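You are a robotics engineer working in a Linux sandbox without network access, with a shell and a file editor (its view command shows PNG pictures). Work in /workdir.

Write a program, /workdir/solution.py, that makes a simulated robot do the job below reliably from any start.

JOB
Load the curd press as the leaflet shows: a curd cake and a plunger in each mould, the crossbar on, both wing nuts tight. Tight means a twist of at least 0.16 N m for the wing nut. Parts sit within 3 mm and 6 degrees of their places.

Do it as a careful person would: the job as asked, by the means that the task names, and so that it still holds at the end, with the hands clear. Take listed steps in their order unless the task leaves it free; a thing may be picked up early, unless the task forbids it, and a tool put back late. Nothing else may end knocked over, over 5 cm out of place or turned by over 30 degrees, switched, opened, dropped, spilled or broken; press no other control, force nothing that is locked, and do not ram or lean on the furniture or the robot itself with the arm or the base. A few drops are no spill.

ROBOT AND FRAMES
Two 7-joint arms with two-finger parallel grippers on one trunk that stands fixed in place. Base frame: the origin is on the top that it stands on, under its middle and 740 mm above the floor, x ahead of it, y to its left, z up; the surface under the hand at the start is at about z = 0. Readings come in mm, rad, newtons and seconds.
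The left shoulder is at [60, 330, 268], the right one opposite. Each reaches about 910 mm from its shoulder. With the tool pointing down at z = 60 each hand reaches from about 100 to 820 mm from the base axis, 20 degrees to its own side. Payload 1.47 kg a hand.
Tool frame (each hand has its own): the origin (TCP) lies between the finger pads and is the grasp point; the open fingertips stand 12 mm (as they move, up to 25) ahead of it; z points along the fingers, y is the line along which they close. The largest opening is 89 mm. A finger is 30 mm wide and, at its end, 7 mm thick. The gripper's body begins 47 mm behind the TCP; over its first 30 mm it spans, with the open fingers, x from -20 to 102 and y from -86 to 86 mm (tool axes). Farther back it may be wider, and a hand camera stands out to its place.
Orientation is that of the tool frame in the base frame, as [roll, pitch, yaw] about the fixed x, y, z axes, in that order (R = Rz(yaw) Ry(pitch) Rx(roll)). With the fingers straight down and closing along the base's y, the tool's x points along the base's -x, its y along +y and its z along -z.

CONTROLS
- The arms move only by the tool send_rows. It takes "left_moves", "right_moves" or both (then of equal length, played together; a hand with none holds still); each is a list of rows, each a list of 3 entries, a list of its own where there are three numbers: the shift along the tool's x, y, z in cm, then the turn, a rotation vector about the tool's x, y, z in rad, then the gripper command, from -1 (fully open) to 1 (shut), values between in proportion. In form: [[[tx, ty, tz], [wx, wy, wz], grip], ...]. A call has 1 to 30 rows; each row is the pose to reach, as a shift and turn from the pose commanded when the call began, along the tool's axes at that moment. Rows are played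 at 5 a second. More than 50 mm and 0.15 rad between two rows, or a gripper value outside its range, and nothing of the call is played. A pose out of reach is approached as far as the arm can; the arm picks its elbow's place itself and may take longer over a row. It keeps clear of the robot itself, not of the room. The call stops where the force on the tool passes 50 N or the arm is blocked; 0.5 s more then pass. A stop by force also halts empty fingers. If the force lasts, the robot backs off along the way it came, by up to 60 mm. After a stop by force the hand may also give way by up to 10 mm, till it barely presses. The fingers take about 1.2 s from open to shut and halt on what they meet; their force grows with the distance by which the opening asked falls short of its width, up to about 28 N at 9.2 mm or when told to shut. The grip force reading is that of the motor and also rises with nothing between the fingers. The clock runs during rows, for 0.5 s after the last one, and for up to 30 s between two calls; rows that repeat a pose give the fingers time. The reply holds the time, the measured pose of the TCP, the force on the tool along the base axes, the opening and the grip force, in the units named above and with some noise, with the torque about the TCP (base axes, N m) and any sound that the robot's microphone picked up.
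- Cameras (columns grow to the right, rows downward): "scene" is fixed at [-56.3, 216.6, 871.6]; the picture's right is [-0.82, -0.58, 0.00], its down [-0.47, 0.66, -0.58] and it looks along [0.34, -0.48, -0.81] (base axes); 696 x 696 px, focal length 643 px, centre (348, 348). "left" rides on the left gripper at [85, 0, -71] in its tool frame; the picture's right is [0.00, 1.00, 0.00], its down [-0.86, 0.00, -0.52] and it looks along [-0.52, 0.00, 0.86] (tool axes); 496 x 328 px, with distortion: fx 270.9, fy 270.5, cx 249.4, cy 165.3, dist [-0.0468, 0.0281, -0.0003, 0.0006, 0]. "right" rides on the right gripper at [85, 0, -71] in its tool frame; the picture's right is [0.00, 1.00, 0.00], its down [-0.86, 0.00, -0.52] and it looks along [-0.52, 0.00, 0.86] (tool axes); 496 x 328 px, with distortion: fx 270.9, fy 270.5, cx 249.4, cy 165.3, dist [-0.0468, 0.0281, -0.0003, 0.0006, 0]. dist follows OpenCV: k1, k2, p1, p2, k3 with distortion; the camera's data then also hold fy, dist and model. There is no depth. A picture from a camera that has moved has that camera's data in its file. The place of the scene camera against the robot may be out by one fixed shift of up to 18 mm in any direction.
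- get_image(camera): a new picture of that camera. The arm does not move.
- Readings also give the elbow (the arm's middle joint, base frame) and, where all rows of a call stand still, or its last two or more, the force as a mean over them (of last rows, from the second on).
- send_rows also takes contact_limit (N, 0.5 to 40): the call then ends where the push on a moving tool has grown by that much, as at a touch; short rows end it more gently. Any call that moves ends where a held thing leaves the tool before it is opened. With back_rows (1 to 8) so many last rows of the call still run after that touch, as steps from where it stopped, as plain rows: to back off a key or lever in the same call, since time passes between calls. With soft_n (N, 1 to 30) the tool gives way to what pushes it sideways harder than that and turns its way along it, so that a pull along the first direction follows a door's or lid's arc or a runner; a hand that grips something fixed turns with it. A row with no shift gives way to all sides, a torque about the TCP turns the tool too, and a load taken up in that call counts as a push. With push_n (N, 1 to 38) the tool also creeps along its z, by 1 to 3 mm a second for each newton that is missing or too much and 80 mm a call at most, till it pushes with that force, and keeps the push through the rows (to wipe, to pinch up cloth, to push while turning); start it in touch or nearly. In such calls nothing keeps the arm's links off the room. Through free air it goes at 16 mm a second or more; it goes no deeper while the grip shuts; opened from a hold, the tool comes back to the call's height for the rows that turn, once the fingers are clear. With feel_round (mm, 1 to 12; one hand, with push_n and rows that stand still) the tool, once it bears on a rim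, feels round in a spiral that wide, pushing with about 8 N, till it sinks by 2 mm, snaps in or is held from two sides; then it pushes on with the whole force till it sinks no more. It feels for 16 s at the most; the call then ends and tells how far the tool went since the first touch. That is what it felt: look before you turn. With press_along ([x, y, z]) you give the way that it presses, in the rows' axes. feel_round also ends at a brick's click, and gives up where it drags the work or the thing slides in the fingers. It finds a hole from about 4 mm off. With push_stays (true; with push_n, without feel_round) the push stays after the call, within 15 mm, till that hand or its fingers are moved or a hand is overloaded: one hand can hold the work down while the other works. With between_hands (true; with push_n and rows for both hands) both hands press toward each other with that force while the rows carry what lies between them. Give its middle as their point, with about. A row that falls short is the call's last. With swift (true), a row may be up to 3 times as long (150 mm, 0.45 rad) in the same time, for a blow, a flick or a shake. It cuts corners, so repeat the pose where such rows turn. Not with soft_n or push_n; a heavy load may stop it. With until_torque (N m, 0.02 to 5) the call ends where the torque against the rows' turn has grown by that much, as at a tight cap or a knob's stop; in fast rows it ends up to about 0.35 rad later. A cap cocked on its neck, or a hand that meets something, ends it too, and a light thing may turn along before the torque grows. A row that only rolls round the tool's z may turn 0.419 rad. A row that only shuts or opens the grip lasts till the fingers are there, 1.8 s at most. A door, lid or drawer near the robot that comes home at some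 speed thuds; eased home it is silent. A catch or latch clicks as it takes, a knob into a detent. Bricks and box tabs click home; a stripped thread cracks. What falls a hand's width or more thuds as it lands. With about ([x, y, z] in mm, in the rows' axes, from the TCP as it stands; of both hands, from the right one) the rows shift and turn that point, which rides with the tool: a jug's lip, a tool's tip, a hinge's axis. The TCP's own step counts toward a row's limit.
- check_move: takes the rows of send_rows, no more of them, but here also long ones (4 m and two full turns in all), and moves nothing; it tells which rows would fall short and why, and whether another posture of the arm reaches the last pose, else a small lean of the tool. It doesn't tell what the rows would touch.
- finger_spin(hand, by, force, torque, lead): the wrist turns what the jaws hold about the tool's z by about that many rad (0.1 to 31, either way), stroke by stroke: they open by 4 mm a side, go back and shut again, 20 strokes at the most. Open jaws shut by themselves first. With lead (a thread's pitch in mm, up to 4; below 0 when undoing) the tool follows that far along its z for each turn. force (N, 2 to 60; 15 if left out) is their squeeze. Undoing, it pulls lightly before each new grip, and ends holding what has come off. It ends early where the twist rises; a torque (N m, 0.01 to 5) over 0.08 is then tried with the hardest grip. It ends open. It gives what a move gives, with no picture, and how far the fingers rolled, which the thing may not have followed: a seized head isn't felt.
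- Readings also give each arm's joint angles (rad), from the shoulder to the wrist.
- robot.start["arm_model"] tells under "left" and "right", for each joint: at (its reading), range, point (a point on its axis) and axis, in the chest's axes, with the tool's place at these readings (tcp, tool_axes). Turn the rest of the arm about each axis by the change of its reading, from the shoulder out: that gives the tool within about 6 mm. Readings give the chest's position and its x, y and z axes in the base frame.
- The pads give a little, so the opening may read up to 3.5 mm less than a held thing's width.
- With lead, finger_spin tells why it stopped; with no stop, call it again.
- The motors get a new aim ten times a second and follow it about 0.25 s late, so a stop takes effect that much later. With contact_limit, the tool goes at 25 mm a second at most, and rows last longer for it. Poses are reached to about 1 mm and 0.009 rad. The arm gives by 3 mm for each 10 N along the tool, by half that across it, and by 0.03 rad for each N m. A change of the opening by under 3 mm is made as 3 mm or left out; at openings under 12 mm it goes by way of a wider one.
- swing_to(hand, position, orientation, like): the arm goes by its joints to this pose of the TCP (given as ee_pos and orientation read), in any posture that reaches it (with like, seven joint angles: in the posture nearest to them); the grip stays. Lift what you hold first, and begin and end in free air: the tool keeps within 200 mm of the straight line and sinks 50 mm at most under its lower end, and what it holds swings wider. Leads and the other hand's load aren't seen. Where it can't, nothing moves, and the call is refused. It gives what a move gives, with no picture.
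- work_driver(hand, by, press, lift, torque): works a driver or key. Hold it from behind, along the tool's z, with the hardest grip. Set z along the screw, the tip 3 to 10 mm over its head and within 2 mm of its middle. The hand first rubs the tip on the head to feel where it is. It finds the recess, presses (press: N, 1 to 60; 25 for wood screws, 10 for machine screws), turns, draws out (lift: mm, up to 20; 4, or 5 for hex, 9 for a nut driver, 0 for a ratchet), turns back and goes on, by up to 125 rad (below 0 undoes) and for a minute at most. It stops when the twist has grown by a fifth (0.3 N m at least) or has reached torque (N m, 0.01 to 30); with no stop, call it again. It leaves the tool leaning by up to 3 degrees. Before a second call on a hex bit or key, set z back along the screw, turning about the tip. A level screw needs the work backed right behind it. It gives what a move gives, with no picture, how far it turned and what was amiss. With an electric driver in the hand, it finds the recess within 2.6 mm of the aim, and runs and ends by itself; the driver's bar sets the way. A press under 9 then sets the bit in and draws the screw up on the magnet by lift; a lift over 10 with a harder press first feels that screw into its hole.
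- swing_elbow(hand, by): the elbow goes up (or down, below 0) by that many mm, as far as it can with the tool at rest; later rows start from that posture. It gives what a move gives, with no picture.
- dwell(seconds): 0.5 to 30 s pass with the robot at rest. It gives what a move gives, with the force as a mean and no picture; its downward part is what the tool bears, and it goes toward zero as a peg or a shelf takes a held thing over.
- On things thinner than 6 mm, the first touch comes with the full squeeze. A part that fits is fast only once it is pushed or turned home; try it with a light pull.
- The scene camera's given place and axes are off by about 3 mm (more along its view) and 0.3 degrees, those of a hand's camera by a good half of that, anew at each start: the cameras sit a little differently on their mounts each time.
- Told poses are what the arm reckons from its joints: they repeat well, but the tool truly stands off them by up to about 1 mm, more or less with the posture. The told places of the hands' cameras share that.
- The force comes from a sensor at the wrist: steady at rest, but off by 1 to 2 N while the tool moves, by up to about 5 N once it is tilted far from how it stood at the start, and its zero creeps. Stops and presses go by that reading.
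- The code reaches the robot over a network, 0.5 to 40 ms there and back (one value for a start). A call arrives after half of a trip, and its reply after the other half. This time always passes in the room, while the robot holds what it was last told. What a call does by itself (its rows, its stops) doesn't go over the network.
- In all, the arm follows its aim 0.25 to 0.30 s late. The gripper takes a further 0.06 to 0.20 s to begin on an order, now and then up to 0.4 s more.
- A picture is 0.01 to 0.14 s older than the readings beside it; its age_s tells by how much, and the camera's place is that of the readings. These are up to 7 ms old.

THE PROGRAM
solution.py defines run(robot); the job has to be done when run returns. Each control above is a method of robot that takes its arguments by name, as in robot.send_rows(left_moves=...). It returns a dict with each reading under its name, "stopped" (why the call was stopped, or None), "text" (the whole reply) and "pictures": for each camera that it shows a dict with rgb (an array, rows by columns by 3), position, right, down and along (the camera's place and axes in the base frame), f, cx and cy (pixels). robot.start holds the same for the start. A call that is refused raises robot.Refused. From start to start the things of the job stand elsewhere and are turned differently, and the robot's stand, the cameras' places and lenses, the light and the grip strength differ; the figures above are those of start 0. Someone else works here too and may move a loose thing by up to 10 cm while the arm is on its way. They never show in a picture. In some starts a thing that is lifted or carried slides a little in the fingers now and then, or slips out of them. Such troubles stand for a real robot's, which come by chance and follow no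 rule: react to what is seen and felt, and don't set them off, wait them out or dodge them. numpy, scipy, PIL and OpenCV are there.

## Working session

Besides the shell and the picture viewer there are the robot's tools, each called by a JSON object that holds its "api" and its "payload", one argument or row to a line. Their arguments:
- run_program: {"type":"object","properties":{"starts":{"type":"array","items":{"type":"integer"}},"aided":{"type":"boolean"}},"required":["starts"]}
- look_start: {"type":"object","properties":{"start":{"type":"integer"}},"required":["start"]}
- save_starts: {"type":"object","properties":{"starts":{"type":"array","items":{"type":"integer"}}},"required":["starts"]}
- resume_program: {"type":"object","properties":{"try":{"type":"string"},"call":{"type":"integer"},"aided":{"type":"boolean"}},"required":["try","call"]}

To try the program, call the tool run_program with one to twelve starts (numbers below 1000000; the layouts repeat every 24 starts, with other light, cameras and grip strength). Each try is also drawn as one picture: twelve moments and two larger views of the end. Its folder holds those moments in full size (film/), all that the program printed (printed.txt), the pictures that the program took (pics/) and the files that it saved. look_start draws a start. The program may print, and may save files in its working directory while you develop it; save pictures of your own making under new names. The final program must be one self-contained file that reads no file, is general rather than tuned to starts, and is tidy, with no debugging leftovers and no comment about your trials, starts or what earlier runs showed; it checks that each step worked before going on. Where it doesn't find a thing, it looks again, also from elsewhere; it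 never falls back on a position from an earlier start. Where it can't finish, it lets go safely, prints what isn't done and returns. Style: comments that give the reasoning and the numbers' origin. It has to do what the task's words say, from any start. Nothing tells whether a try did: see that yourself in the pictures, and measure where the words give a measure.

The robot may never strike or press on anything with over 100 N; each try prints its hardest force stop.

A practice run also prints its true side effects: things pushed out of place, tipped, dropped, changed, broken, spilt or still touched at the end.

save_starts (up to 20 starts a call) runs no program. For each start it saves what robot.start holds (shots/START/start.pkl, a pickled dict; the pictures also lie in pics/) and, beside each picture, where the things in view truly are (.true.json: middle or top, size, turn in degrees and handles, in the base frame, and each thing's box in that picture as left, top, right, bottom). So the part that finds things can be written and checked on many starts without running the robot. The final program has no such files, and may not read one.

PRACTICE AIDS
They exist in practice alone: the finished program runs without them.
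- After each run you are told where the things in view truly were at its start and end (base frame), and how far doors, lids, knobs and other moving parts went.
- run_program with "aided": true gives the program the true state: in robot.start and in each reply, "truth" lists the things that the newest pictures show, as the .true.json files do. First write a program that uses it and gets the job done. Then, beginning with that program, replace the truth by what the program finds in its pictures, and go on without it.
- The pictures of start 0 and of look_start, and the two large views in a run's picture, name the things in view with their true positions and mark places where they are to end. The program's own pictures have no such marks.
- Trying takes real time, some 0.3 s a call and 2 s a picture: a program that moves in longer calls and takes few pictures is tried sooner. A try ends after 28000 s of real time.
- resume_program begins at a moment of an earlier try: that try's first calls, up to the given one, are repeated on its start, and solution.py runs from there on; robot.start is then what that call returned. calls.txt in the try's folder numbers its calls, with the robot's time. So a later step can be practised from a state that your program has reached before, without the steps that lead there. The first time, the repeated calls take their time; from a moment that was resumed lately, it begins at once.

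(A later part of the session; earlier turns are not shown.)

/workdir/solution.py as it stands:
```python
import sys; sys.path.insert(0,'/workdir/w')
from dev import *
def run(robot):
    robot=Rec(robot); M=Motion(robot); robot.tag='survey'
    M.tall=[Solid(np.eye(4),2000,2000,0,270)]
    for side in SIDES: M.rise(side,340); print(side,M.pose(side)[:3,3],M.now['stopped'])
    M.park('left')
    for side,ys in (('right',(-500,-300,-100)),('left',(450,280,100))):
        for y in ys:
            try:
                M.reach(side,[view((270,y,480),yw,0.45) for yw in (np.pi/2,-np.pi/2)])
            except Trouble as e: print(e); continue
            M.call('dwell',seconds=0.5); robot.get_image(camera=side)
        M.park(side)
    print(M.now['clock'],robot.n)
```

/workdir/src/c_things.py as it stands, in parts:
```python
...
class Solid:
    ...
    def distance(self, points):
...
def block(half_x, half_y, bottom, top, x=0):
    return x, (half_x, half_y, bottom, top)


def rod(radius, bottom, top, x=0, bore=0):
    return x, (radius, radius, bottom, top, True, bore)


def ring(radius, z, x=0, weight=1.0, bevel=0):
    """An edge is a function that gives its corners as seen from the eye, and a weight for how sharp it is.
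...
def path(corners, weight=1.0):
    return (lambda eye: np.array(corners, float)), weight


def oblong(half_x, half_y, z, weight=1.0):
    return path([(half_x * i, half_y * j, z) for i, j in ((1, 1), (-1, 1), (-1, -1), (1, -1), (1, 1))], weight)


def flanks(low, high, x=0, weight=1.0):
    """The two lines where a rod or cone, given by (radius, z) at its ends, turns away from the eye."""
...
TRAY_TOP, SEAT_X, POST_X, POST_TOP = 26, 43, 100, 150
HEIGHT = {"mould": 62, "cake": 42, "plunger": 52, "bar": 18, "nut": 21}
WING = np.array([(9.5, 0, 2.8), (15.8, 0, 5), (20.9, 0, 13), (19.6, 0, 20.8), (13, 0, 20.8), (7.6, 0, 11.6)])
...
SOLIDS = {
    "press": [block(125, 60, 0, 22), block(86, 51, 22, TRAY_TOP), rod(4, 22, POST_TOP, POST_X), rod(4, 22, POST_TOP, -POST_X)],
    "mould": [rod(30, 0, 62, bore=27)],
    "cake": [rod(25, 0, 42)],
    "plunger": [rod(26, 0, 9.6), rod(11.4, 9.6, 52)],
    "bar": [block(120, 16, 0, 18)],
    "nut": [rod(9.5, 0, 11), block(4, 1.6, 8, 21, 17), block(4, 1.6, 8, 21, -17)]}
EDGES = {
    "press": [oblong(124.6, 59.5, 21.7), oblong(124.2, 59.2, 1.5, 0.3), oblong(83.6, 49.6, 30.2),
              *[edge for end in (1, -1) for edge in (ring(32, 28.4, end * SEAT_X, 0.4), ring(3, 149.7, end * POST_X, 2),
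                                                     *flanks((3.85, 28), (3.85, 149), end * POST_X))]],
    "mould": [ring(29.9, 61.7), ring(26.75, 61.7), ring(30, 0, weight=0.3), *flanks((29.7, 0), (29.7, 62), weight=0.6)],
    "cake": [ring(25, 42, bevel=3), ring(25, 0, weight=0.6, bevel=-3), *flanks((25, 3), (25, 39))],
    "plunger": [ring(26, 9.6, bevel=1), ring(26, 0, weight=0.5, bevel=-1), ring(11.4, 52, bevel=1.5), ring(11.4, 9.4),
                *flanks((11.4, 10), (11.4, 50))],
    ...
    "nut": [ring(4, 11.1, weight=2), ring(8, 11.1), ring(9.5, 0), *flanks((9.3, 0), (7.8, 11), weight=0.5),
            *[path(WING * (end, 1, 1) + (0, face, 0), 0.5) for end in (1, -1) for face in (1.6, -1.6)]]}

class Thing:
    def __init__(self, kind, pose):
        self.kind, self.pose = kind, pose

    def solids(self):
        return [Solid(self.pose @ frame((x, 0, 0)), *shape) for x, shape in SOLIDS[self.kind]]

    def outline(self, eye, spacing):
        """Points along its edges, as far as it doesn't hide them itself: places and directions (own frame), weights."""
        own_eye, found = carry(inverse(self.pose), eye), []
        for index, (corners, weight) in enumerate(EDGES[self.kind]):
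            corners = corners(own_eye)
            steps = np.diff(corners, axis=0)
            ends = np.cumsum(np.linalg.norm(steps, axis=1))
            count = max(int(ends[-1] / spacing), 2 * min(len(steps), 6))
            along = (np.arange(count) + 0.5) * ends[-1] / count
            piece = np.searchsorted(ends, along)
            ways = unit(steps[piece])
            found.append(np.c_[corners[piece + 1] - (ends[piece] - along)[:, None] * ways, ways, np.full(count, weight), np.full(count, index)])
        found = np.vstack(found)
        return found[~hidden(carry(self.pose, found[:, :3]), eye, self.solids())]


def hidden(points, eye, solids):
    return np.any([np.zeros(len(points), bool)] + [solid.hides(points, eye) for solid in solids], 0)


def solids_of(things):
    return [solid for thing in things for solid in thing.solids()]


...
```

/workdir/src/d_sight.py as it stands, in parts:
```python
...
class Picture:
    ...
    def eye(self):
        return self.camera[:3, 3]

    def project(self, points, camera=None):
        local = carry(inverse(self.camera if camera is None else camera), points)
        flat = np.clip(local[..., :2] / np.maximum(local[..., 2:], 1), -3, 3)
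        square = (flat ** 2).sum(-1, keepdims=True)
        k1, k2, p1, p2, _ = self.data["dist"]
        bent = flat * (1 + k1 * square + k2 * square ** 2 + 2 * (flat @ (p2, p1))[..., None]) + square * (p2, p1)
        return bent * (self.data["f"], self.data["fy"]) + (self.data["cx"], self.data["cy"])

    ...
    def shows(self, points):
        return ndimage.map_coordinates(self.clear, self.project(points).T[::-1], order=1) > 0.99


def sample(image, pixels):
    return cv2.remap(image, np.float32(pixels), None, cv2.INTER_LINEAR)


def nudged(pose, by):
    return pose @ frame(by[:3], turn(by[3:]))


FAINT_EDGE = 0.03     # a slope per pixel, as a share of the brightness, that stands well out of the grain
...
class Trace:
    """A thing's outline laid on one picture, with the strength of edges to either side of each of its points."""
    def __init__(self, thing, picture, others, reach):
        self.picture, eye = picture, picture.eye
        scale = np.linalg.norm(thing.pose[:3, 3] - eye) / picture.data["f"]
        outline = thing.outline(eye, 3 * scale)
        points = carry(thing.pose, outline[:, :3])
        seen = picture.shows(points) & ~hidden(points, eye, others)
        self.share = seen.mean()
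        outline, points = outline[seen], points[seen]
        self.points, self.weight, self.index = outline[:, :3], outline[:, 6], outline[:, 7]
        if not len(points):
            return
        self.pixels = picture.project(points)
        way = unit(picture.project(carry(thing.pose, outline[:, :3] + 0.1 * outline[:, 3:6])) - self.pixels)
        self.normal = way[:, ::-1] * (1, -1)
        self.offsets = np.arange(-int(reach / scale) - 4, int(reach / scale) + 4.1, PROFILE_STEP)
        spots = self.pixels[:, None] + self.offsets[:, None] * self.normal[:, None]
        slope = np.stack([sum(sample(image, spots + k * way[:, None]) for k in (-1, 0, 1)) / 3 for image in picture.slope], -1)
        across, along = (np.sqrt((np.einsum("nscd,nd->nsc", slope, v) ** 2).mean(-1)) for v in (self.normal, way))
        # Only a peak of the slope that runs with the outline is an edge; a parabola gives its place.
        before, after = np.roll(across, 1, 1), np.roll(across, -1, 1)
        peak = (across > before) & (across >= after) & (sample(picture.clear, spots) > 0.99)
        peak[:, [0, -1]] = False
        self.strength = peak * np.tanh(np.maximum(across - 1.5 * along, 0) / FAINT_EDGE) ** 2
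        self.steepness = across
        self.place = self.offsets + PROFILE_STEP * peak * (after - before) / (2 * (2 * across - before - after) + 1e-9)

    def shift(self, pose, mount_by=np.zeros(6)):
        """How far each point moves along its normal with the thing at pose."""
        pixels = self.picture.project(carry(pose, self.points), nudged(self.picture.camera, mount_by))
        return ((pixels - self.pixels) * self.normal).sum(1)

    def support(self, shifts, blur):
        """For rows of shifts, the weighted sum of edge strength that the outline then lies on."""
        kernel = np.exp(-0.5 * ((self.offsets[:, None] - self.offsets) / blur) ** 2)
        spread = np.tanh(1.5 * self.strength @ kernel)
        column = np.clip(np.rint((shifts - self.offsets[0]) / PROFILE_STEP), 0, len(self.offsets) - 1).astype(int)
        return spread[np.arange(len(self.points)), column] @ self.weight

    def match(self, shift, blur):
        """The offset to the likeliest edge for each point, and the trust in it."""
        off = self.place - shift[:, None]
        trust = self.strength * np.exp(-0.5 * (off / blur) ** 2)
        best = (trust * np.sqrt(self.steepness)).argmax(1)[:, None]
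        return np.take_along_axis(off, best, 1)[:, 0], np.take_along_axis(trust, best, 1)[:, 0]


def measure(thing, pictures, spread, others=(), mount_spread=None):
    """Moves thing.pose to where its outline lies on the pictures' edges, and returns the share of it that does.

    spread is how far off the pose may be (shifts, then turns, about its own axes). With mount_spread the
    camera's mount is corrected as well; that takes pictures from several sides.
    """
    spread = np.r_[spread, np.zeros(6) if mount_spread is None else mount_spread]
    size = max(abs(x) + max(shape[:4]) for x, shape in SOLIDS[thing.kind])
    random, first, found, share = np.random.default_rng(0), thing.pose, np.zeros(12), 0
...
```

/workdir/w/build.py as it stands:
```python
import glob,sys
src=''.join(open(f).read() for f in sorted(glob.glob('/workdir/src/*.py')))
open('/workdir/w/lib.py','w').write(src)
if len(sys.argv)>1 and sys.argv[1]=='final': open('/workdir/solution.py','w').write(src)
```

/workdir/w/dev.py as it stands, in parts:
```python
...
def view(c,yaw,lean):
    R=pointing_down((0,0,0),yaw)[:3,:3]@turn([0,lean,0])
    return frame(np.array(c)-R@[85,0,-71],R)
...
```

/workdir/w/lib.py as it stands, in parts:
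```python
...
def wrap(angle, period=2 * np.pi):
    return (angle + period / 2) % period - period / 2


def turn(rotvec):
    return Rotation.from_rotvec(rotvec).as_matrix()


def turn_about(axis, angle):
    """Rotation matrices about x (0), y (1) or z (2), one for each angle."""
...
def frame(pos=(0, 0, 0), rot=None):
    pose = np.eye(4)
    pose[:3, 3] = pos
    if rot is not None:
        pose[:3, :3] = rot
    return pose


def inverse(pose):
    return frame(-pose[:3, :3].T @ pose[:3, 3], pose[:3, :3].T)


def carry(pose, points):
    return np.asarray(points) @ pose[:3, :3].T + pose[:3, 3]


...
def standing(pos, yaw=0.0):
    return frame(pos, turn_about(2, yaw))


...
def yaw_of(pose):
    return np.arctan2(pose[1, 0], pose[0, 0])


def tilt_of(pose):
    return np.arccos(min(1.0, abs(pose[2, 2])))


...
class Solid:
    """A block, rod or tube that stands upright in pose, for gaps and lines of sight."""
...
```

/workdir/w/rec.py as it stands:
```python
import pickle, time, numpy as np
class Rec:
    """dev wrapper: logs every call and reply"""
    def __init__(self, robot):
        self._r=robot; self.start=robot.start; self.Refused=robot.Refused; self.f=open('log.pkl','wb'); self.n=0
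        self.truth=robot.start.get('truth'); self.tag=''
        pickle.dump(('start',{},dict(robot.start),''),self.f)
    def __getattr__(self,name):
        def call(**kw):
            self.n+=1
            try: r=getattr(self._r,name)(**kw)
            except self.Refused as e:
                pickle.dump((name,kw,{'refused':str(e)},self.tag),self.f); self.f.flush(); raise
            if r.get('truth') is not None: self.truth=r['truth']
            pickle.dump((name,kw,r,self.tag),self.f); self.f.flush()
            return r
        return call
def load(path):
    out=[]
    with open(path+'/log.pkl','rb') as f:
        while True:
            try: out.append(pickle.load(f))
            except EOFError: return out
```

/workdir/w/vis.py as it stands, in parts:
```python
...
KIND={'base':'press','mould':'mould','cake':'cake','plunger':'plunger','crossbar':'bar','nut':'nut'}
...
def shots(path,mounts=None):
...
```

```bash
cd /workdir; python3 - <<'E'
p='src/c_things.py'; s=open(p).read()
s=s.replace('''    "nut": [rod(9.5, 0, 11), block(4, 1.6, 8, 21, 17), block(4, 1.6, 8, 21, -17)]}''','''    "nut": [rod(9.5, 0, 11), block(4, 1.6, 8, 21, 17), block(4, 1.6, 8, 21, -17)],
    "leaflet": [block(153, 210, -120, 0)]}''')
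s=s.replace('''for face in (1.6, -1.6)]]}''','''for face in (1.6, -1.6)]],
    "leaflet": [oblong(153, 210, 0)]}''')
s=s.replace('ring(32, 28.4, end','ring(31.9, 29, end').replace('oblong(124.2, 59.2, 1.5, 0.3)','oblong(124.4, 59.3, 1.8, 0.3)')
s=s.replace('"cake": [ring(25, 42, bevel=3), ring(25, 0, weight=0.6, bevel=-3), *flanks((25, 3), (25, 39))]','"cake": [ring(24.9, 41.6, bevel=3), ring(24.9, 0.6, weight=0.6, bevel=-3), *flanks((25, 3), (25, 39))]')
s=s.replace('[ring(26, 9.6, bevel=1), ring(26, 0, weight=0.5, bevel=-1), ring(11.4, 52, bevel=1.5), ring(11.4, 9.4),','[ring(26.1, 10, bevel=1), ring(25.7, 0, weight=0.5, bevel=-1), ring(11.5, 51.6, bevel=1.5), ring(11.4, 9.5),')
s=s.replace('''        for index, (corners, weight) in enumerate(EDGES[self.kind]):''','''        for corners, weight in EDGES[self.kind]:''').replace(', np.full(count, index)]',']')
s=s.replace('''        self.kind, self.pose = kind, pose
''','''        self.kind, self.pose = kind, pose

    def point(self, share):
        """The point on its axis at that share of its height."""
        return carry(self.pose, (0, 0, share * HEIGHT[self.kind]))
''')
s=s.replace('HEIGHT = {"mould"','HEIGHT = {"press": TRAY_TOP, "leaflet": 0, "mould"')
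open(p,'w').write(s)
p='src/d_sight.py'; s=open(p).read()
s=s.replace("self.points, self.weight, self.index = outline[:, :3], outline[:, 6], outline[:, 7]","self.points, self.weight = outline[:, :3], outline[:, 6]")
a=s.index('def measure(')
s=s[:a]+'''def measure(thing, pictures, spread, others=(), about=None, mount_spread=(0,) * 6):
    """Moves thing.pose to where its outline lies on the pictures' edges, and returns the share of it that does.

    spread is how far off the pose may be: shifts along, then turns round the axes of about (by default upright,
    at its top). With mount_spread the camera's mount is corrected as well; that takes pictures from several sides.
    """
    spread = np.r_[spread, mount_spread]
    about = frame(thing.point(1)) if about is None else about
    offset = inverse(about) @ thing.pose
    size = max(abs(x) + max(shape[:4]) for x, shape in SOLIDS[thing.kind])
    random, found, share = np.random.default_rng(0), np.zeros(12), 0
    for reach, widths in ((2 * max(spread[:3]) + size * max(spread[3:6]), (1, 0.4, 0.16)), (1.5, ())):
        traces = [trace for trace in (Trace(thing, p, others, reach) for p in pictures) if len(trace.points) > 8]
        if not traces:
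            return 0
        # The unknowns count in units of their spread, so their prior is the unit matrix.
        slopes = [np.transpose([trace.shift(nudged(about, (found * spread + by)[:6]) @ offset, by[6:])
                                for by in np.diag(spread) / 100]) * 100 for trace in traces]
        step = np.zeros(12)
        for width in widths:
            tries = step + width * random.normal(size=(600, 12)) * (np.arange(12) < 6) * (np.arange(600) > 0)[:, None]
            scores = sum(trace.support(tries @ slope.T, 0.7 + 0.3 * width * np.sqrt((slope[:, :6] ** 2).sum(1).mean()))
                         for trace, slope in zip(traces, slopes))
            step = tries[(scores / (scores.max() + 1e-9) - 0.005 * (tries ** 2).sum(1)).argmax()]
        slope, weight = np.vstack(slopes), np.concatenate([trace.weight for trace in traces])
        for blur in (2, 1.5, 1.2, 1, 0.8, 0.8):
            off, trust = np.hstack([trace.match(s @ step, blur) for trace, s in zip(traces, slopes)])
            pull = slope.T * (trust * weight)
            step = step + np.linalg.solve(pull @ slope + np.eye(12), pull @ off - found - step)
        found, share = found + step, trust @ weight / weight.sum()
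        thing.pose = nudged(about, (found * spread)[:6]) @ offset
        pictures[0].mount += (step * spread)[6:]
    return share
'''
open(p,'w').write(s)
E
cat > src/e_search.py <<'E'


# ---------------------------------------------------------------- finding things

CELL = 2                              # the maps' grid, about one pixel of a picture taken from the survey height
MAP_X, MAP_Y = np.arange(20, 660, CELL), np.arange(-780, 780, CELL)     # what the hands reach in front of the trunk
BEARINGS = 12                         # classes of edge direction
# log(red / blue) of each thing's faces, with room for the cameras' colour casts: wood is warm, the table is below 0.
WARMTH = {"press": (-0.05, 1.2), "bar": (0.33, 0.9), "plunger": (0.42, 1.2), "mould": (0.03, 0.55),
          "cake": (-0.05, 0.3), "nut": (-0.05, 0.45), "leaflet": (0, 0.5)}
LEAFLET_AT_REST = frame((0, 0, 133), turn_about(1, -np.pi / 3))         # its face leans back by 30 degrees


class Overhead:
    """The pictures laid on level planes: an edge at a plane's height falls on the same cells in all of them."""

    def __init__(self, pictures):
        self.pictures, self.planes = pictures, {}

    def plane(self, z):
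        """For each bearing, a map of how surely an edge runs that way at the height z."""
        if z not in self.planes:
            grid = np.stack(np.meshgrid(MAP_X[1::4] + CELL / 2, MAP_Y[1::4] + CELL / 2, [z], indexing="ij"), -1)[:, :, 0]
            edges, seen = 0, 0.3
            for picture in self.pictures:
                pixels = cv2.resize(np.float32(picture.project(grid)), None, fx=4, fy=4)
                flat, clear = sample(picture.colour, pixels), sample(picture.clear, pixels)
                slope = cv2.Scharr(flat, -1, 0, 1, scale=1 / 32) + 1j * cv2.Scharr(flat, -1, 1, 0, scale=1 / 32)
                # Squaring doubles the slope's angle, so that it doesn't matter which side is the brighter.
                square = -(slope ** 2).mean(2) / (cv2.GaussianBlur(flat.mean(2), (0, 0), 3) + 25) ** 2
                size = abs(square) + 1e-9
                edges, seen = edges + clear * np.tanh(np.sqrt(size) / FAINT_EDGE) ** 2 * square / size, seen + clear
            ways = np.exp(-2j * np.pi * np.arange(BEARINGS) / BEARINGS).astype(np.complex64)
            self.planes[z] = [np.pad((edges / seen * way).real, 130) for way in ways]
        return self.planes[z]

    def score(self, outline, pose):
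        """The mean edge strength under an outline's level edges, with pose's origin put on each cell in turn."""
        points, ways = carry(pose, outline[:, :3]), outline[:, 3:6] @ pose[:3, :3].T
        use = (abs(ways[:, 2]) < 0.4) & (points[:, 2] < 100)
        cells = np.rint(points[use] / (CELL, CELL, 10)).astype(int)
        bearings = np.rint(np.arctan2(ways[use, 1], ways[use, 0]) / np.pi * BEARINGS).astype(int) % BEARINGS
        total = np.zeros((len(MAP_X), len(MAP_Y)), np.float32)
        for (i, j, k), bearing in zip(cells + (130, 130, 0), bearings):
            total += self.plane(10 * k)[bearing][i:i + len(MAP_X), j:j + len(MAP_Y)]
        return total / len(cells)

    def guesses(self, kind, rest, floors, yaws):
        """The poses at which the outline scores best, each with its score."""
        size = max(abs(x) + max(shape[:2]) for x, shape in SOLIDS[kind])
        outline = Thing(kind, rest).outline(np.array([1, 0, 3000]), size / 7)
        poses = [standing((0, 0, floor), yaw) @ rest for floor in floors for yaw in yaws]
        best, which = np.zeros((len(MAP_X), len(MAP_Y)), np.float32), np.zeros((len(MAP_X), len(MAP_Y)), np.int16)
        for index, pose in enumerate(poses):
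            score = self.score(outline, pose)
            np.putmask(which, score > best, index)
            np.maximum(best, score, out=best)
        peaks = np.argwhere((best == ndimage.maximum_filter(best, 11)) & (best > 0.4 * best.max() + 0.02))
        peaks = sorted(peaks, key=lambda cell: -best[tuple(cell)])[:150]
        return [(best[i, j], frame((MAP_X[i], MAP_Y[j], 0)) @ poses[which[i, j]]) for i, j in peaks]


@functools.lru_cache
def body_points(kind):
    """Points spread through a thing's body, in its own frame."""
    size = max(abs(x) + max(shape[:4]) for x, shape in SOLIDS[kind])
    points = np.random.default_rng(0).uniform(-size, size, (40000, 3))
    depth = np.min([solid.distance(points) for solid in Thing(kind, np.eye(4)).solids()], 0)
    return points[(depth < -1) & (points[:, 2] > -15)][:200]


def colour_share(thing, pictures, others):
    """How much of the thing has its kind's colour in the pictures."""
    points, (low, high), fits = carry(thing.pose, body_points(thing.kind)), WARMTH[thing.kind], []
    for picture in pictures:
        seen = picture.shows(points) & ~hidden(points, picture.eye, others)
        colour = sample(picture.colour, picture.project(points)[None])[0][seen] + 4
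        warmth = np.log(colour[:, 0] / colour[:, 2])
        fits.append(np.clip(np.minimum(warmth - low, high - warmth) / 0.12 + 1, 0, 1))
    return np.concatenate(fits).sum() / (len(np.concatenate(fits)) + 10)


def overlap(a, b):
    points = carry(a.pose, body_points(a.kind))
    return np.mean(np.min([solid.distance(points) for solid in b.solids()], 0) < 1)


def search(view, kind, known):
    """The likeliest things of a kind, apart from the known ones, each with a mark from 0 to 1."""
    rest = LEAFLET_AT_REST if kind == "leaflet" else np.eye(4)
    floors = (0,) if kind in ("press", "leaflet") else (0, 10, 20)
    # The yaw's step moves a thing's ends by 5 mm, an edge's width on the maps; half a turn changes nothing.
    count = {"press": 80, "bar": 76, "leaflet": 132, "nut": 14}.get(kind, 1)
    others, found = solids_of(known), []
    for score, pose in view.guesses(kind, rest, floors, np.linspace(-np.pi / 2, np.pi / 2, count, endpoint=False)):
        thing = Thing(kind, pose)
        if all(overlap(thing, other) < 0.1 and overlap(other, thing) < 0.1 for other in known):
            found.append((score * colour_share(thing, view.pictures, others), thing))
    marked = []
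    for score, thing in sorted(found, key=lambda pair: -pair[0])[:6]:
        share = measure(thing, view.pictures, SEARCH_SPREAD[kind], others)
        marked.append((share * colour_share(thing, view.pictures, others), thing, score, share))
    return sorted(marked, key=lambda pair: -pair[0])


SEARCH_SPREAD = {"press": (3, 3, 1, 0, 0, 0.02), "leaflet": (4, 15, 2, 0, 0.02, 0.02), "bar": (3, 3, 5, 0.02, 0.02, 0.02),
                 "mould": (3, 3, 4, 0.15, 0.15, 0), "cake": (3, 3, 4, 0.15, 0.15, 0), "plunger": (3, 3, 4, 0.1, 0.1, 0),
                 "nut": (2, 2, 4, 0.03, 0.03, 0.15)}
E
cat > w/det.py <<'E'
from vis import *
import glob,os,time
RUNS=[os.path.basename(r) for r in sorted(glob.glob('/workdir/runs/027_*'))]+['009_start1','009_start7','009_start16','008_start9']
def truths(P):
    T={}
    for p in P:
        for t in p.truth:
            k=KIND.get(t['name'].split()[-1],'leaflet' if 'leaflet' in t['name'] else None)
            if k: T[(k,*t['centre'])]=t
    return T
if __name__=='__main__':
  for r in (sys.argv[1:] or RUNS):
    P=shots(r)[:6]; T=truths(P); view=Overhead(P); known=[]; print(r)
    for kind,n in (('press',1),('leaflet',1),('bar',1),('mould',2),('plunger',2),('cake',2),('nut',2)):
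        t0=time.time(); res=search(view,kind,known); out=''
        for i,(m,th,sc,sh) in enumerate(res[:n+1]):
            c=th.point(0.5) if kind not in('press','leaflet') else th.pose[:3,3]+[0,0,75] if kind=='press' else carry(th.pose@inverse(LEAFLET_AT_REST),(20,0,133))
            tt=min(((np.linalg.norm(c-k[1:]),k) for k in T if k[0]==kind),default=(999,None))
            e=c-tt[1][1:] if tt[1] else 0
            out+=(f' | {m:.2f}({sc:.2f},{sh:.2f}) '+((f'{e.round(0)}'+(f' t{np.degrees(tilt_of(th.pose)):.0f}/{T[tt[1]]["tilt"]}' if kind in('cake','mould','plunger') else f' y{np.degrees(wrap(yaw_of(th.pose)-np.radians(T[tt[1]]["yaw"]+90*(kind=="leaflet")),np.pi)):.0f}')) if tt[0]<25 else ('WRONG' if i<n else 'x')+f'{c.round()}'))
        known+=[x[1] for x in res[:n]]
        print(f'  {kind} {time.time()-t0:.1f}s',out)
E
python3 w/build.py; cd w; python3 det.py 027_start0 027_start8 009_start7
```

```text
027_start0
  press 1.1s  | 0.69(0.71,0.71) [ 3. -1. -0.] y-1 | 0.34(0.39,0.36) x[ 239. -221.   73.]
  leaflet 1.1s  | 0.71(0.70,0.78) [ 3. -1.  4.] y-1 | 0.71(0.68,0.78) [ 3. -1.  4.] y-1
  bar 2.4s  | 0.52(0.62,0.53) [ 0.  0. -4.] y1 | 0.23(0.26,0.29) x[561. 492.  38.]
  mould 0.8s  | 0.75(0.70,0.78) [ 2. -1.  1.] t2/0 | 0.71(0.80,0.74) [ 3. -2. -1.] t0/0 | 0.34(0.42,0.35) x[298.  20.  22.]
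  plunger 0.5s  | 0.68(0.66,0.76) [ 2. -2. -1.] t0/0 | 0.65(0.59,0.69) [ 1. -3. -6.] t1/0 | 0.34(0.51,0.36) x[ 264. -443.   49.]
  cake 0.3s  | 0.76(0.65,0.92) WRONG[ 402. -524.   46.] | 0.57(0.75,0.64) [ 4. -1. -2.] t1/0 | 0.56(0.74,0.64) [ 3. -1. -2.] t2/0
  nut 2.1s  | 0.43(0.41,0.46) [ 3. -0. -3.] y-9 | 0.42(0.39,0.44) [-1. -0. -6.] y5 | 0.37(0.30,0.39) x[338. 682.  20.]
027_start8
  press 1.3s  | 0.77(0.73,0.78) [-0. -2. -1.] y-0 | 0.38(0.37,0.42) x[ 210. -291.   74.]
  leaflet 1.1s  | 0.81(0.77,0.91) [-1. -2.  4.] y0 | 0.80(0.67,0.91) [-1. -2.  4.] y0
  bar 2.2s  | 0.79(0.62,0.82) [-2. -3. -1.] y-0 | 0.33(0.30,0.40) x[137.  -2.  12.]
  mould 0.7s  | 0.84(0.79,0.89) [-1. -2. -2.] t0/0 | 0.81(0.74,0.89) [-0. -2. -2.] t0/0 | 0.33(0.41,0.34) x[285.  39.  20.]
  plunger 0.5s  | 0.78(0.64,0.84) [ 0. -2. -1.] t1/0 | 0.75(0.62,0.78) [-0. -2. -1.] t0/0 | 0.36(0.36,0.38) x[ 314. -468.   43.]
  cake 0.3s  | 0.76(0.60,0.80) [ 1. -2. -0.] t18/19 | 0.71(0.74,0.82) [ 0. -3. -1.] t2/0 | 0.15(0.17,0.36) x[229. 587.  29.]
  nut 2.2s  | 0.66(0.45,0.69) [ 1. -3. -2.] y1 | 0.62(0.47,0.68) [ 0. -2. -1.] y17 | 0.39(0.29,0.41) x[336. 685.  30.]
009_start7
  press 1.4s  | 0.75(0.68,0.76) [0. 2. 1.] y0 | 0.36(0.33,0.37) x[222. 182.  77.]
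  leaflet 1.2s  | 0.76(0.65,0.82) [-0.  2.  6.] y0 | 0.76(0.74,0.82) [-0.  2.  6.] y0
  bar 2.3s  | 0.72(0.55,0.79) [-1.  2.  1.] y-0 | 0.30(0.31,0.39) x[190. 418.  23.]
  mould 0.7s  | 0.74(0.81,0.75) [0. 2. 2.] t0/0 | 0.62(0.78,0.65) [1. 2. 4.] t1/0 | 0.37(0.48,0.40) x[271. 453.  38.]
  plunger 0.5s  | 0.54(0.60,0.62) [2. 2. 1.] t2/0 | 0.51(0.61,0.56) [2. 2. 2.] t1/0 | 0.29(0.44,0.30) x[221. -47.  42.]
  cake 0.5s  | 0.87(0.70,0.91) [ 0.  6. -9.] t7/0 | 0.83(0.60,0.86) [-1.  2.  2.] t19/20 | 0.26(0.26,0.37) x[200. 510.  19.]
  nut 2.3s  | 0.71(0.45,0.76) [-0.  2.  0.] y2 | 0.70(0.47,0.75) [ -2.   5. -12.] y0 | 0.26(0.24,0.27) x[332. 311.   8.]
```

```bash
cd /workdir; python3 - <<'E'
p='src/e_search.py'; s=open(p).read()
a=s.index('def overlap('); 
s=s[:a]+'''def overlaps(thing, others):
    """Whether it stands in the room that one of the others takes up, their hollows included."""
    def inside(a, b):
        solids = [Solid(b.pose @ frame((x, 0, 0)), *shape[:5]) for x, shape in SOLIDS[b.kind]]
        return np.mean(np.min([solid.distance(carry(a.pose, body_points(a.kind))) for solid in solids], 0) < 0) > 0.15
    return any(inside(thing, other) or inside(other, thing) for other in others)


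def search(view, kind, known):
    """Things of a kind apart from the known ones, the likeliest first, each with a mark from 0 to 1."""
    rest = LEAFLET_AT_REST if kind == "leaflet" else np.eye(4)
    floors = (0,) if kind in ("press", "leaflet") else (0, 10, 20)
    # The yaw's step moves a thing's ends by 5 mm, an edge's width on the maps; half a turn changes nothing.
    count = {"press": 80, "bar": 76, "leaflet": 132, "nut": 14}.get(kind, 1)
    others, rough, found = solids_of(known), [], []
    for score, pose in view.guesses(kind, rest, floors, np.linspace(-np.pi / 2, np.pi / 2, count, endpoint=False)):
        thing = Thing(kind, pose)
        if not overlaps(thing, known):
            rough.append((score * colour_share(thing, view.pictures, others), thing))
    for _, thing in sorted(rough, key=lambda pair: -pair[0])[:8]:
        share = measure(thing, view.pictures, SEARCH_SPREAD[kind], others)
        if not overlaps(thing, known + [other for _, other in found]):
            found.append((share * colour_share(thing, view.pictures, others), thing))
    return sorted(found, key=lambda pair: -pair[0])


'''+s[s.index('SEARCH_SPREAD = {'):]
open(p,'w').write(s)
s=open('w/det.py').read()
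s=s.replace("(m,th,sc,sh)","(m,th)").replace("({sc:.2f},{sh:.2f})","").replace("print(f'  {kind} {time.time()-t0:.1f}s',out)","line+=f' ||{kind}'+out.replace('. ',' ').replace('.]',']').replace('  ',' ')").replace("print(r)","line=r[-8:]")+"    print(line,flush=True)\n"
open('w/det.py','w').write(s)
E
python3 w/build.py; cd w; export OMP_NUM_THREADS=1; (python3 det.py 027_start{0,2,3,4,5,6,8,10} > d1.txt & python3 det.py 027_start{11,12,13,39} 009_start{1,7,16} 008_start9 > d2.txt; wait); cat d1.txt d2.txt | sed 's/ | / |/g'
```

```text
7_start0 ||press |0.69 [ 3 -1 -0] y-1 ||leaflet |0.71 [ 3 -1 4] y-1 |0.40 x[ 660 -231 132] ||bar |0.52 [ 0 0 -4] y1 |0.20 x[547 497  5] ||mould |0.75 [ 2 -1 1] t2/0 |0.71 [ 3 -2 -1] t0/0 |0.34 x[298 20 22] ||plunger |0.68 [ 2 -2 -1] t0/0 |0.65 [ 1 -3 -6] t1/0 |0.18 x[ 230 -373  44] ||cake |0.57 [ 4 -1 -2] t1/0 |0.56 [ 3 -1 -2] t2/0 |0.16 x[231 585 42] ||nut |0.43 [ 3 -0 -3] y-9 |0.42 [-1 -0 -6] y5 |0.37 x[338 682 20]
7_start2 ||press |0.69 [ 2 4 -2] y0 |0.19 x[ 227 -500  75] ||leaflet |0.69 [-1 3 2] y-0 ||bar |0.63 [1 0 4] y0 |0.27 x[554 497  2] ||mould |0.72 [ 2 3 -4] t0/0 |0.69 [ 2 2 -5] t0/0 |0.34 x[297 -8 26] ||plunger |0.71 [ 2 3 -4] t0/0 |0.66 [2 3 6] t1/0 |0.12 x[ 249 -136  48] ||cake |0.78 [ 0 -0 5] t1/0 |0.63 [2 1 3] t2/0 |0.01 x[534 455 30] ||nut |0.55 [1 0 5] y18 |0.48 [ 2 -0 3] y-5 |0.36 x[ 90 -279  9]
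7_start3 ||press |0.69 [-4 1 -5] y0 ||leaflet |0.75 [-4 0 -2] y-1 ||bar |0.78 [-5 1 -5] y0 |0.26 x[ 330 -576  18] ||mould |0.70 [-4 1 -6] t0/0 |0.67 [-1 -0 -5] t4/0 |0.32 x[282 420 20] ||plunger |0.55 [ 0 0 -3] t1/0 |0.54 [-0 1 -3] t2/0 |0.30 x[ 379 -654  47] ||cake |0.84 [-4 1 -6] t0/0 |0.78 [-4 1 -7] t1/0 |0.30 x[ 274 -735  20] ||nut |0.69 [-4 1 -5] y0 |0.67 [-4 1 -6] y0 |0.49 x[ 37 -380  18]
7_start4 ||press |0.73 [ 4 -0 -1] y-0 ||leaflet |0.76 [ 2 -1 5] y0 ||bar |0.47 [ 1 -0 -1] y2 |0.45 x[333 721 30] ||mould |0.82 [ 3 -0 -1] t0/0 |0.82 [ 3 -0 -1] t0/0 |0.29 x[283 34 25] ||plunger |0.74 [2 0 5] t0/0 |0.70 [ 3 -0 -4] t1/0 |0.18 x[ 249 -144  45] ||cake |0.51 [ 3 0 -3] t1/0 |0.49 [ 2 -1 -2] t2/0 |0.01 x[533 455 31] ||nut |0.49 [-0 -0 -0] y-1 |0.48 [ 4 0 -4] y3 |0.37 x[314 694 20]
7_start5 ||press |0.71 [2 0 2] y-1 |0.15 x[ 390 -236  76] ||leaflet |0.70 [ 1 -0 4] y-0 ||bar |0.54 [ 0 1 -1] y0 |0.31 x[194 49 52] ||mould |0.70 [1 0 1] t1/0 |0.69 [2 0 0] t0/0 |0.30 x[312 59 24] ||plunger |0.70 [2 0 1] t1/0 |0.67 [ 1 0 -1] t1/0 |0.06 x[ 395 -295  55] ||cake |0.70 [2 0 1] t2/0 |0.63 [ 0 -0 -1] t3/0 |0.16 x[345 718 32] ||nut |0.48 [-2 -1 -3] y2 |0.45 [ 2 1 -1] y3 |0.29 x[315 740 11]
7_start6 ||press |0.70 [ 3 -3 -1] y-0 |0.15 x[ 228 -504  75] ||leaflet |0.79 [ 3 -2 6] y-0 ||bar |0.59 [ 0 -3 -1] y1 |0.39 x[153 -34 42] ||mould |0.77 [ 3 -3 -1] t0/0 |0.76 [ 3 -3 -1] t0/0 |0.37 x[286 20 21] ||plunger |0.75 [ 4 -2 -0] t1/0 |0.71 [ 4 -2 7] t1/0 |0.18 x[ 341 -504  45] ||cake |0.82 [ 3 -3 -1] t2/0 |0.66 [ 3 -3 -2] t1/0 |0.02 x[ 341 -508  19] ||nut |0.58 [ 1 -2 0] y1 |0.51 [ 3 -3 -2] y17 |0.35 x[332 677 30]
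7_start8 ||press |0.77 [-0 -2 -1] y-0 |0.18 x[ 227 -512  76] ||leaflet |0.81 [-1 -2 4] y0 |0.43 x[ 621 -261 132] ||bar |0.79 [-2 -3 -1] y-0 |0.30 x[394 719 30] ||mould |0.84 [-1 -2 -2] t0/0 |0.81 [-0 -2 -2] t0/0 |0.33 x[285 39 20] ||plunger |0.78 [ 0 -2 -1] t1/0 |0.75 [-0 -2 -1] t0/0 |0.17 x[ 242 -360  45] ||cake |0.76 [ 1 -2 -0] t18/19 |0.71 [ 0 -3 -1] t2/0 |0.15 x[229 587 29] ||nut |0.66 [ 1 -3 -2] y1 |0.62 [ 0 -2 -1] y17 |0.39 x[336 685 30]
_start10 ||press |0.73 [-1 1 2] y-0 |0.16 x[ 223 -497  76] ||leaflet |0.78 [-1 2 3] y-0 |0.14 x[254 68 132] ||bar |0.72 [-2 0 3] y-0 |0.22 x[390 718 25] ||mould |0.75 [-2 2 -1] t0/0 |0.72 [-1 2 0] t0/0 |0.32 x[293 26 24] ||plunger |0.71 [-1 2 -1] t1/0 |0.71 [-1 2 7] t1/0 |0.02 x[287 32 42] ||cake |0.78 [-2 2 -1] t1/0 |0.62 [-1 1 1] t1/0 |0.01 x[536 456 22] ||nut |0.58 [-2 1 2] y-2 |0.56 [-0 1 3] y-15 |0.27 x[252 716 27]
_start11 ||press |0.75 [ 3 -3 3] y0 |0.16 x[ 227 -503  76] ||leaflet |0.82 [ 4 -3 6] y0 |0.47 x[ 675 -297 133] ||bar |0.58 [-0 -3 0] y1 |0.41 x[334 707 34] ||mould |0.82 [ 2 -3 2] t0/0 |0.81 [ 3 -3 3] t0/0 |0.29 x[259 59 25] ||plunger |0.71 [ 2 -3 1] t0/0 |0.71 [ 3 -3 0] t1/0 |0.04 x[252 57 35] ||cake |0.71 [ 2 -4 2] t13/14 |0.59 [ 1 -2 -1] t3/0 |0.15 x[228 585 35] ||nut |0.54 [-0 -2 3] y2 |0.43 [ 1 -2 5] y6 |0.41 x[316 753  9]
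_start12 ||press |0.73 [-0 0 2] y-0 |0.13 x[ 225 -507  75] ||leaflet |0.79 [0 1 7] y0 ||bar |0.61 [ 1 -1 5] y0 |0.27 x[578 496 10] ||mould |0.73 [1 1 1] t0/0 |0.72 [1 1 1] t0/0 |0.30 x[295 26 29] ||plunger |0.72 [2 1 7] t1/0 |0.72 [1 1 3] t0/0 |0.03 x[291 17 49] ||cake |0.80 [0 0 1] t1/0 |0.63 [ 1 -1 5] t2/0 |0.20 x[231 588 40] ||nut |0.53 [ 2 -2 5] y1 |0.50 [ 2 -2 7] y-13 |0.42 x[339 683 20]
_start13 ||press |0.71 [ 1 2 -1] y-1 |0.20 x[257 667 75] ||leaflet |0.79 [1 1 3] y0 ||bar |0.65 [ 2 -1 4] y0 |0.26 x[551 496  4] ||mould |0.66 [ 2 2 -1] t1/0 |0.65 [ 1 1 -1] t1/0 |0.31 x[281 32 24] ||plunger |0.70 [ 2 2 -1] t1/0 |0.67 [ 1 2 -5] t1/0 |0.02 x[278 32 48] ||cake |0.85 [ 0 -2 4] t1/0 |0.73 [ 1 -3 5] t6/0 |0.01 x[536 453 24] ||nut |0.60 [ 1 -1 4] y4 |0.46 [ 2 -1 9] y-2 |0.35 x[389 692 10]
_start39 ||press |0.68 [-1 -0 -2] y0 |0.13 x[ 223 -501  75] ||leaflet |0.87 [-3 1 2] y1 ||bar |0.73 [-2 -0 -2] y-1 |0.29 x[290 31  1] ||mould |0.62 [-1 0 -2] t0/0 |0.61 [-1 0 -2] t0/0 |0.25 x[252 57 24] ||plunger |0.69 [-1 1 -1] t1/0 |0.64 [-1 1 -1] t1/0 |0.14 x[ 152 -363  44] ||cake |0.82 [-1 1 -2] t9/11 |0.80 [-0 -1 -3] t1/0 |0.14 x[228 591 33] ||nut |0.60 [-1 1 -3] y-2 |0.59 [-2 0 -3] y-2 |0.33 x[336 655 12]
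9_start1 ||press |0.65 [0 2 4] y-0 |0.24 x[ 224 -502  76] ||leaflet |0.70 [1 3 4] y0 |0.39 x[ 668 -236 131] ||bar |0.69 [-1 1 6] y1 |0.27 x[583 444 18] ||mould |0.84 [0 2 1] t0/0 |0.83 [0 2 1] t0/0 |0.32 x[302 57 32] ||plunger |0.73 [ 1 2 -1] t1/0 |0.73 [-0 1 -1] t0/0 |0.21 x[ 340 -502  33] ||cake |0.71 [-1 2 7] t1/0 |0.69 [0 1 3] t1/0 |0.16 x[267 482 32] ||nut |0.56 [-0 1 4] y1 |0.50 [0 1 4] y2 |0.35 x[310 679  9]
9_start7 ||press |0.75 [0 2 1] y0 |0.12 x[305 -98 76] ||leaflet |0.76 [-0 2 6] y0 ||bar |0.72 [-1 2 1] y-0 |0.22 x[ 333 -585  15] ||mould |0.74 [0 2 2] t0/0 |0.62 [1 2 4] t1/0 |0.37 x[271 453 38] ||plunger |0.54 [2 2 1] t2/0 |0.51 [2 2 2] t1/0 |0.00 x[368 333 22] ||cake |0.87 [ 0 6 -9] t7/0 |0.83 [-1 2 2] t19/20 |0.26 x[200 510 19] ||nut |0.71 [-0 2 0] y2 |0.70 [ -2  5 -12] y0 |0.26 x[332 311  8]
_start16 ||press |0.61 [0 0 2] y-0 |0.16 x[ 191 -434  76] ||leaflet |0.68 [1 2 4] y0 ||bar |0.62 [ 0 -1 2] y0 |0.33 x[251 76  2] ||mould |0.72 [ 1 1 -1] t0/0 |0.64 [1 1 0] t1/0 |0.32 x[173 -58 14] ||plunger |0.75 [1 1 0] t1/0 |0.67 [1 1 1] t1/0 |0.18 x[154 643 24] ||cake |0.69 [ 0 -1 4] t0/0 |0.62 [ 0 -2 2] t15/22 |0.25 x[352 661 41] ||nut |0.56 [ 1 -2 4] y-2 |0.54 [-1 -3 2] y1 |0.36 x[272 624 31]
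8_start9 ||press |0.52 [ 1 -1 -0] y1 ||leaflet |0.68 [-2 -1 9] y-0 ||bar |0.70 [-2 -2 1] y-0 |0.56 x[472 441 26] ||mould |0.64 [ 1 -2 2] t0/0 |0.48 [ 0 -2 1] t16/17 |0.33 x[295 51 21] ||plunger |0.63 [ 1 -2 2] t0/0 |0.40 [ 3 -3 1] t3/0 |0.31 x[375 480 45] ||cake |0.72 [-1 -2 1] t2/0 |0.63 [ 0 -2 1] t2/0 |0.35 x[ 206 -302  44] ||nut |0.55 [-1 -1 -1] y0 |0.49 [-1 -2 1] y2 |0.47 x[ 34 -380  10]
```

```bash
cd /workdir; python3 - <<'E'
import sys,glob,re; sys.path.insert(0,'w')
from rec import load
seen=set()
for r in sorted(glob.glob('runs/0[012]*')):
    try: L=load(r)
    except Exception: continue
    for n,kw,rep,tag in L:
        for l in (rep.get('text') or rep.get('refused') or '').split('\n')+['STOP '+str(rep.get('stopped'))]:
            if re.match('left_|right_|chest|clock',l): continue
            k=re.sub(r'[-\d.]+','#',l).replace('left','X').replace('right','X')
            if k not in seen: seen.add(k); print(n,'::',l[:330])
L=load('runs/027_start0'); print([ (n,list(rep)) for n,kw,rep,tag in L if n=='get_image'][0]); print([ (n,list(rep.get('pictures',{}))) for n,kw,rep,tag in L][:6])
E
```

```text
Traceback (most recent call last):
  File "<stdin>", line 7, in <module>
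ValueError: too many values to unpack (expected 4)
```

```bash
cd /workdir; python3 - <<'E'
import sys,glob,re; sys.path.insert(0,'w')
from rec import load
seen=set()
for r in sorted(glob.glob('runs/0[012]*')):
    try: L=load(r)
    except Exception: continue
    for n,kw,rep,*_ in L:
        if not isinstance(rep,dict): continue
        for l in (rep.get('text') or rep.get('refused') or '').split('\n')+['STOP '+str(rep.get('stopped'))]:
            if re.match('left_|right_|chest|clock',l): continue
            k=re.sub(r'[-\d.]+','#',l).replace('left','X').replace('right','X')
            if k not in seen: seen.add(k); print(n,'::',l[:300])
L=load('runs/027_start0'); print([ (n,list(rep)) for n,kw,rep,tag in L if n=='get_image'][0]); print([ (n,list(rep.get('pictures',{}))) for n,kw,rep,tag in L][:6])
E
```

```text
start :: STOP None
send_rows :: left joints allow a turn about the tool's z of: [0.698, -5.585]
get_image :: taken
send_rows :: stops so far: 1, the hardest at 95 N
send_rows :: stopped in row 10 (right hand): the force on the tool passed its limit at 95 N (the readings are from after the stop); the commanded pose is now the measured one
send_rows :: STOP stopped in row 10 (right hand): the force on the tool passed its limit at 95 N (the readings are from after the stop); the commanded pose is now the measured one
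send_rows :: stopped in row 6 (right hand): the held thing left the tool; the commanded pose is now the measured one
send_rows :: STOP stopped in row 6 (right hand): the held thing left the tool; the commanded pose is now the measured one
send_rows :: stopped in row 5 (right hand): the force on the tool changed by as much as was asked; the commanded pose now lies on the row's line, as far along as the tool got
send_rows :: STOP stopped in row 5 (right hand): the force on the tool changed by as much as was asked; the commanded pose now lies on the row's line, as far along as the tool got
swing_to :: heard: thud
check_move :: right hand would fall short: row 6 (row 6: the arm would meet the robot's body; short by 25.0 mm and 0.0 rad; no clear posture reaches the last pose from here)
check_move :: every row is in reach
check_move :: right hand would fall short: row 2, 3, 4, 5, 6 (row 2: the arm would meet the other arm; short by 23.0 mm and 0.0 rad; another posture of the arm reaches the last pose)
send_rows :: stopped in row 6 (right hand): the torque grew by the amount asked; the commanded pose is now the measured one
send_rows :: STOP stopped in row 6 (right hand): the torque grew by the amount asked; the commanded pose is now the measured one
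('get_image', ['stopped', 'text', 'taken', 'truth', 'pictures'])
[('start', ['scene', 'right', 'left']), ('send_rows', []), ('send_rows', []), ('swing_to', []), ('swing_to', []), ('swing_to', [])]
```

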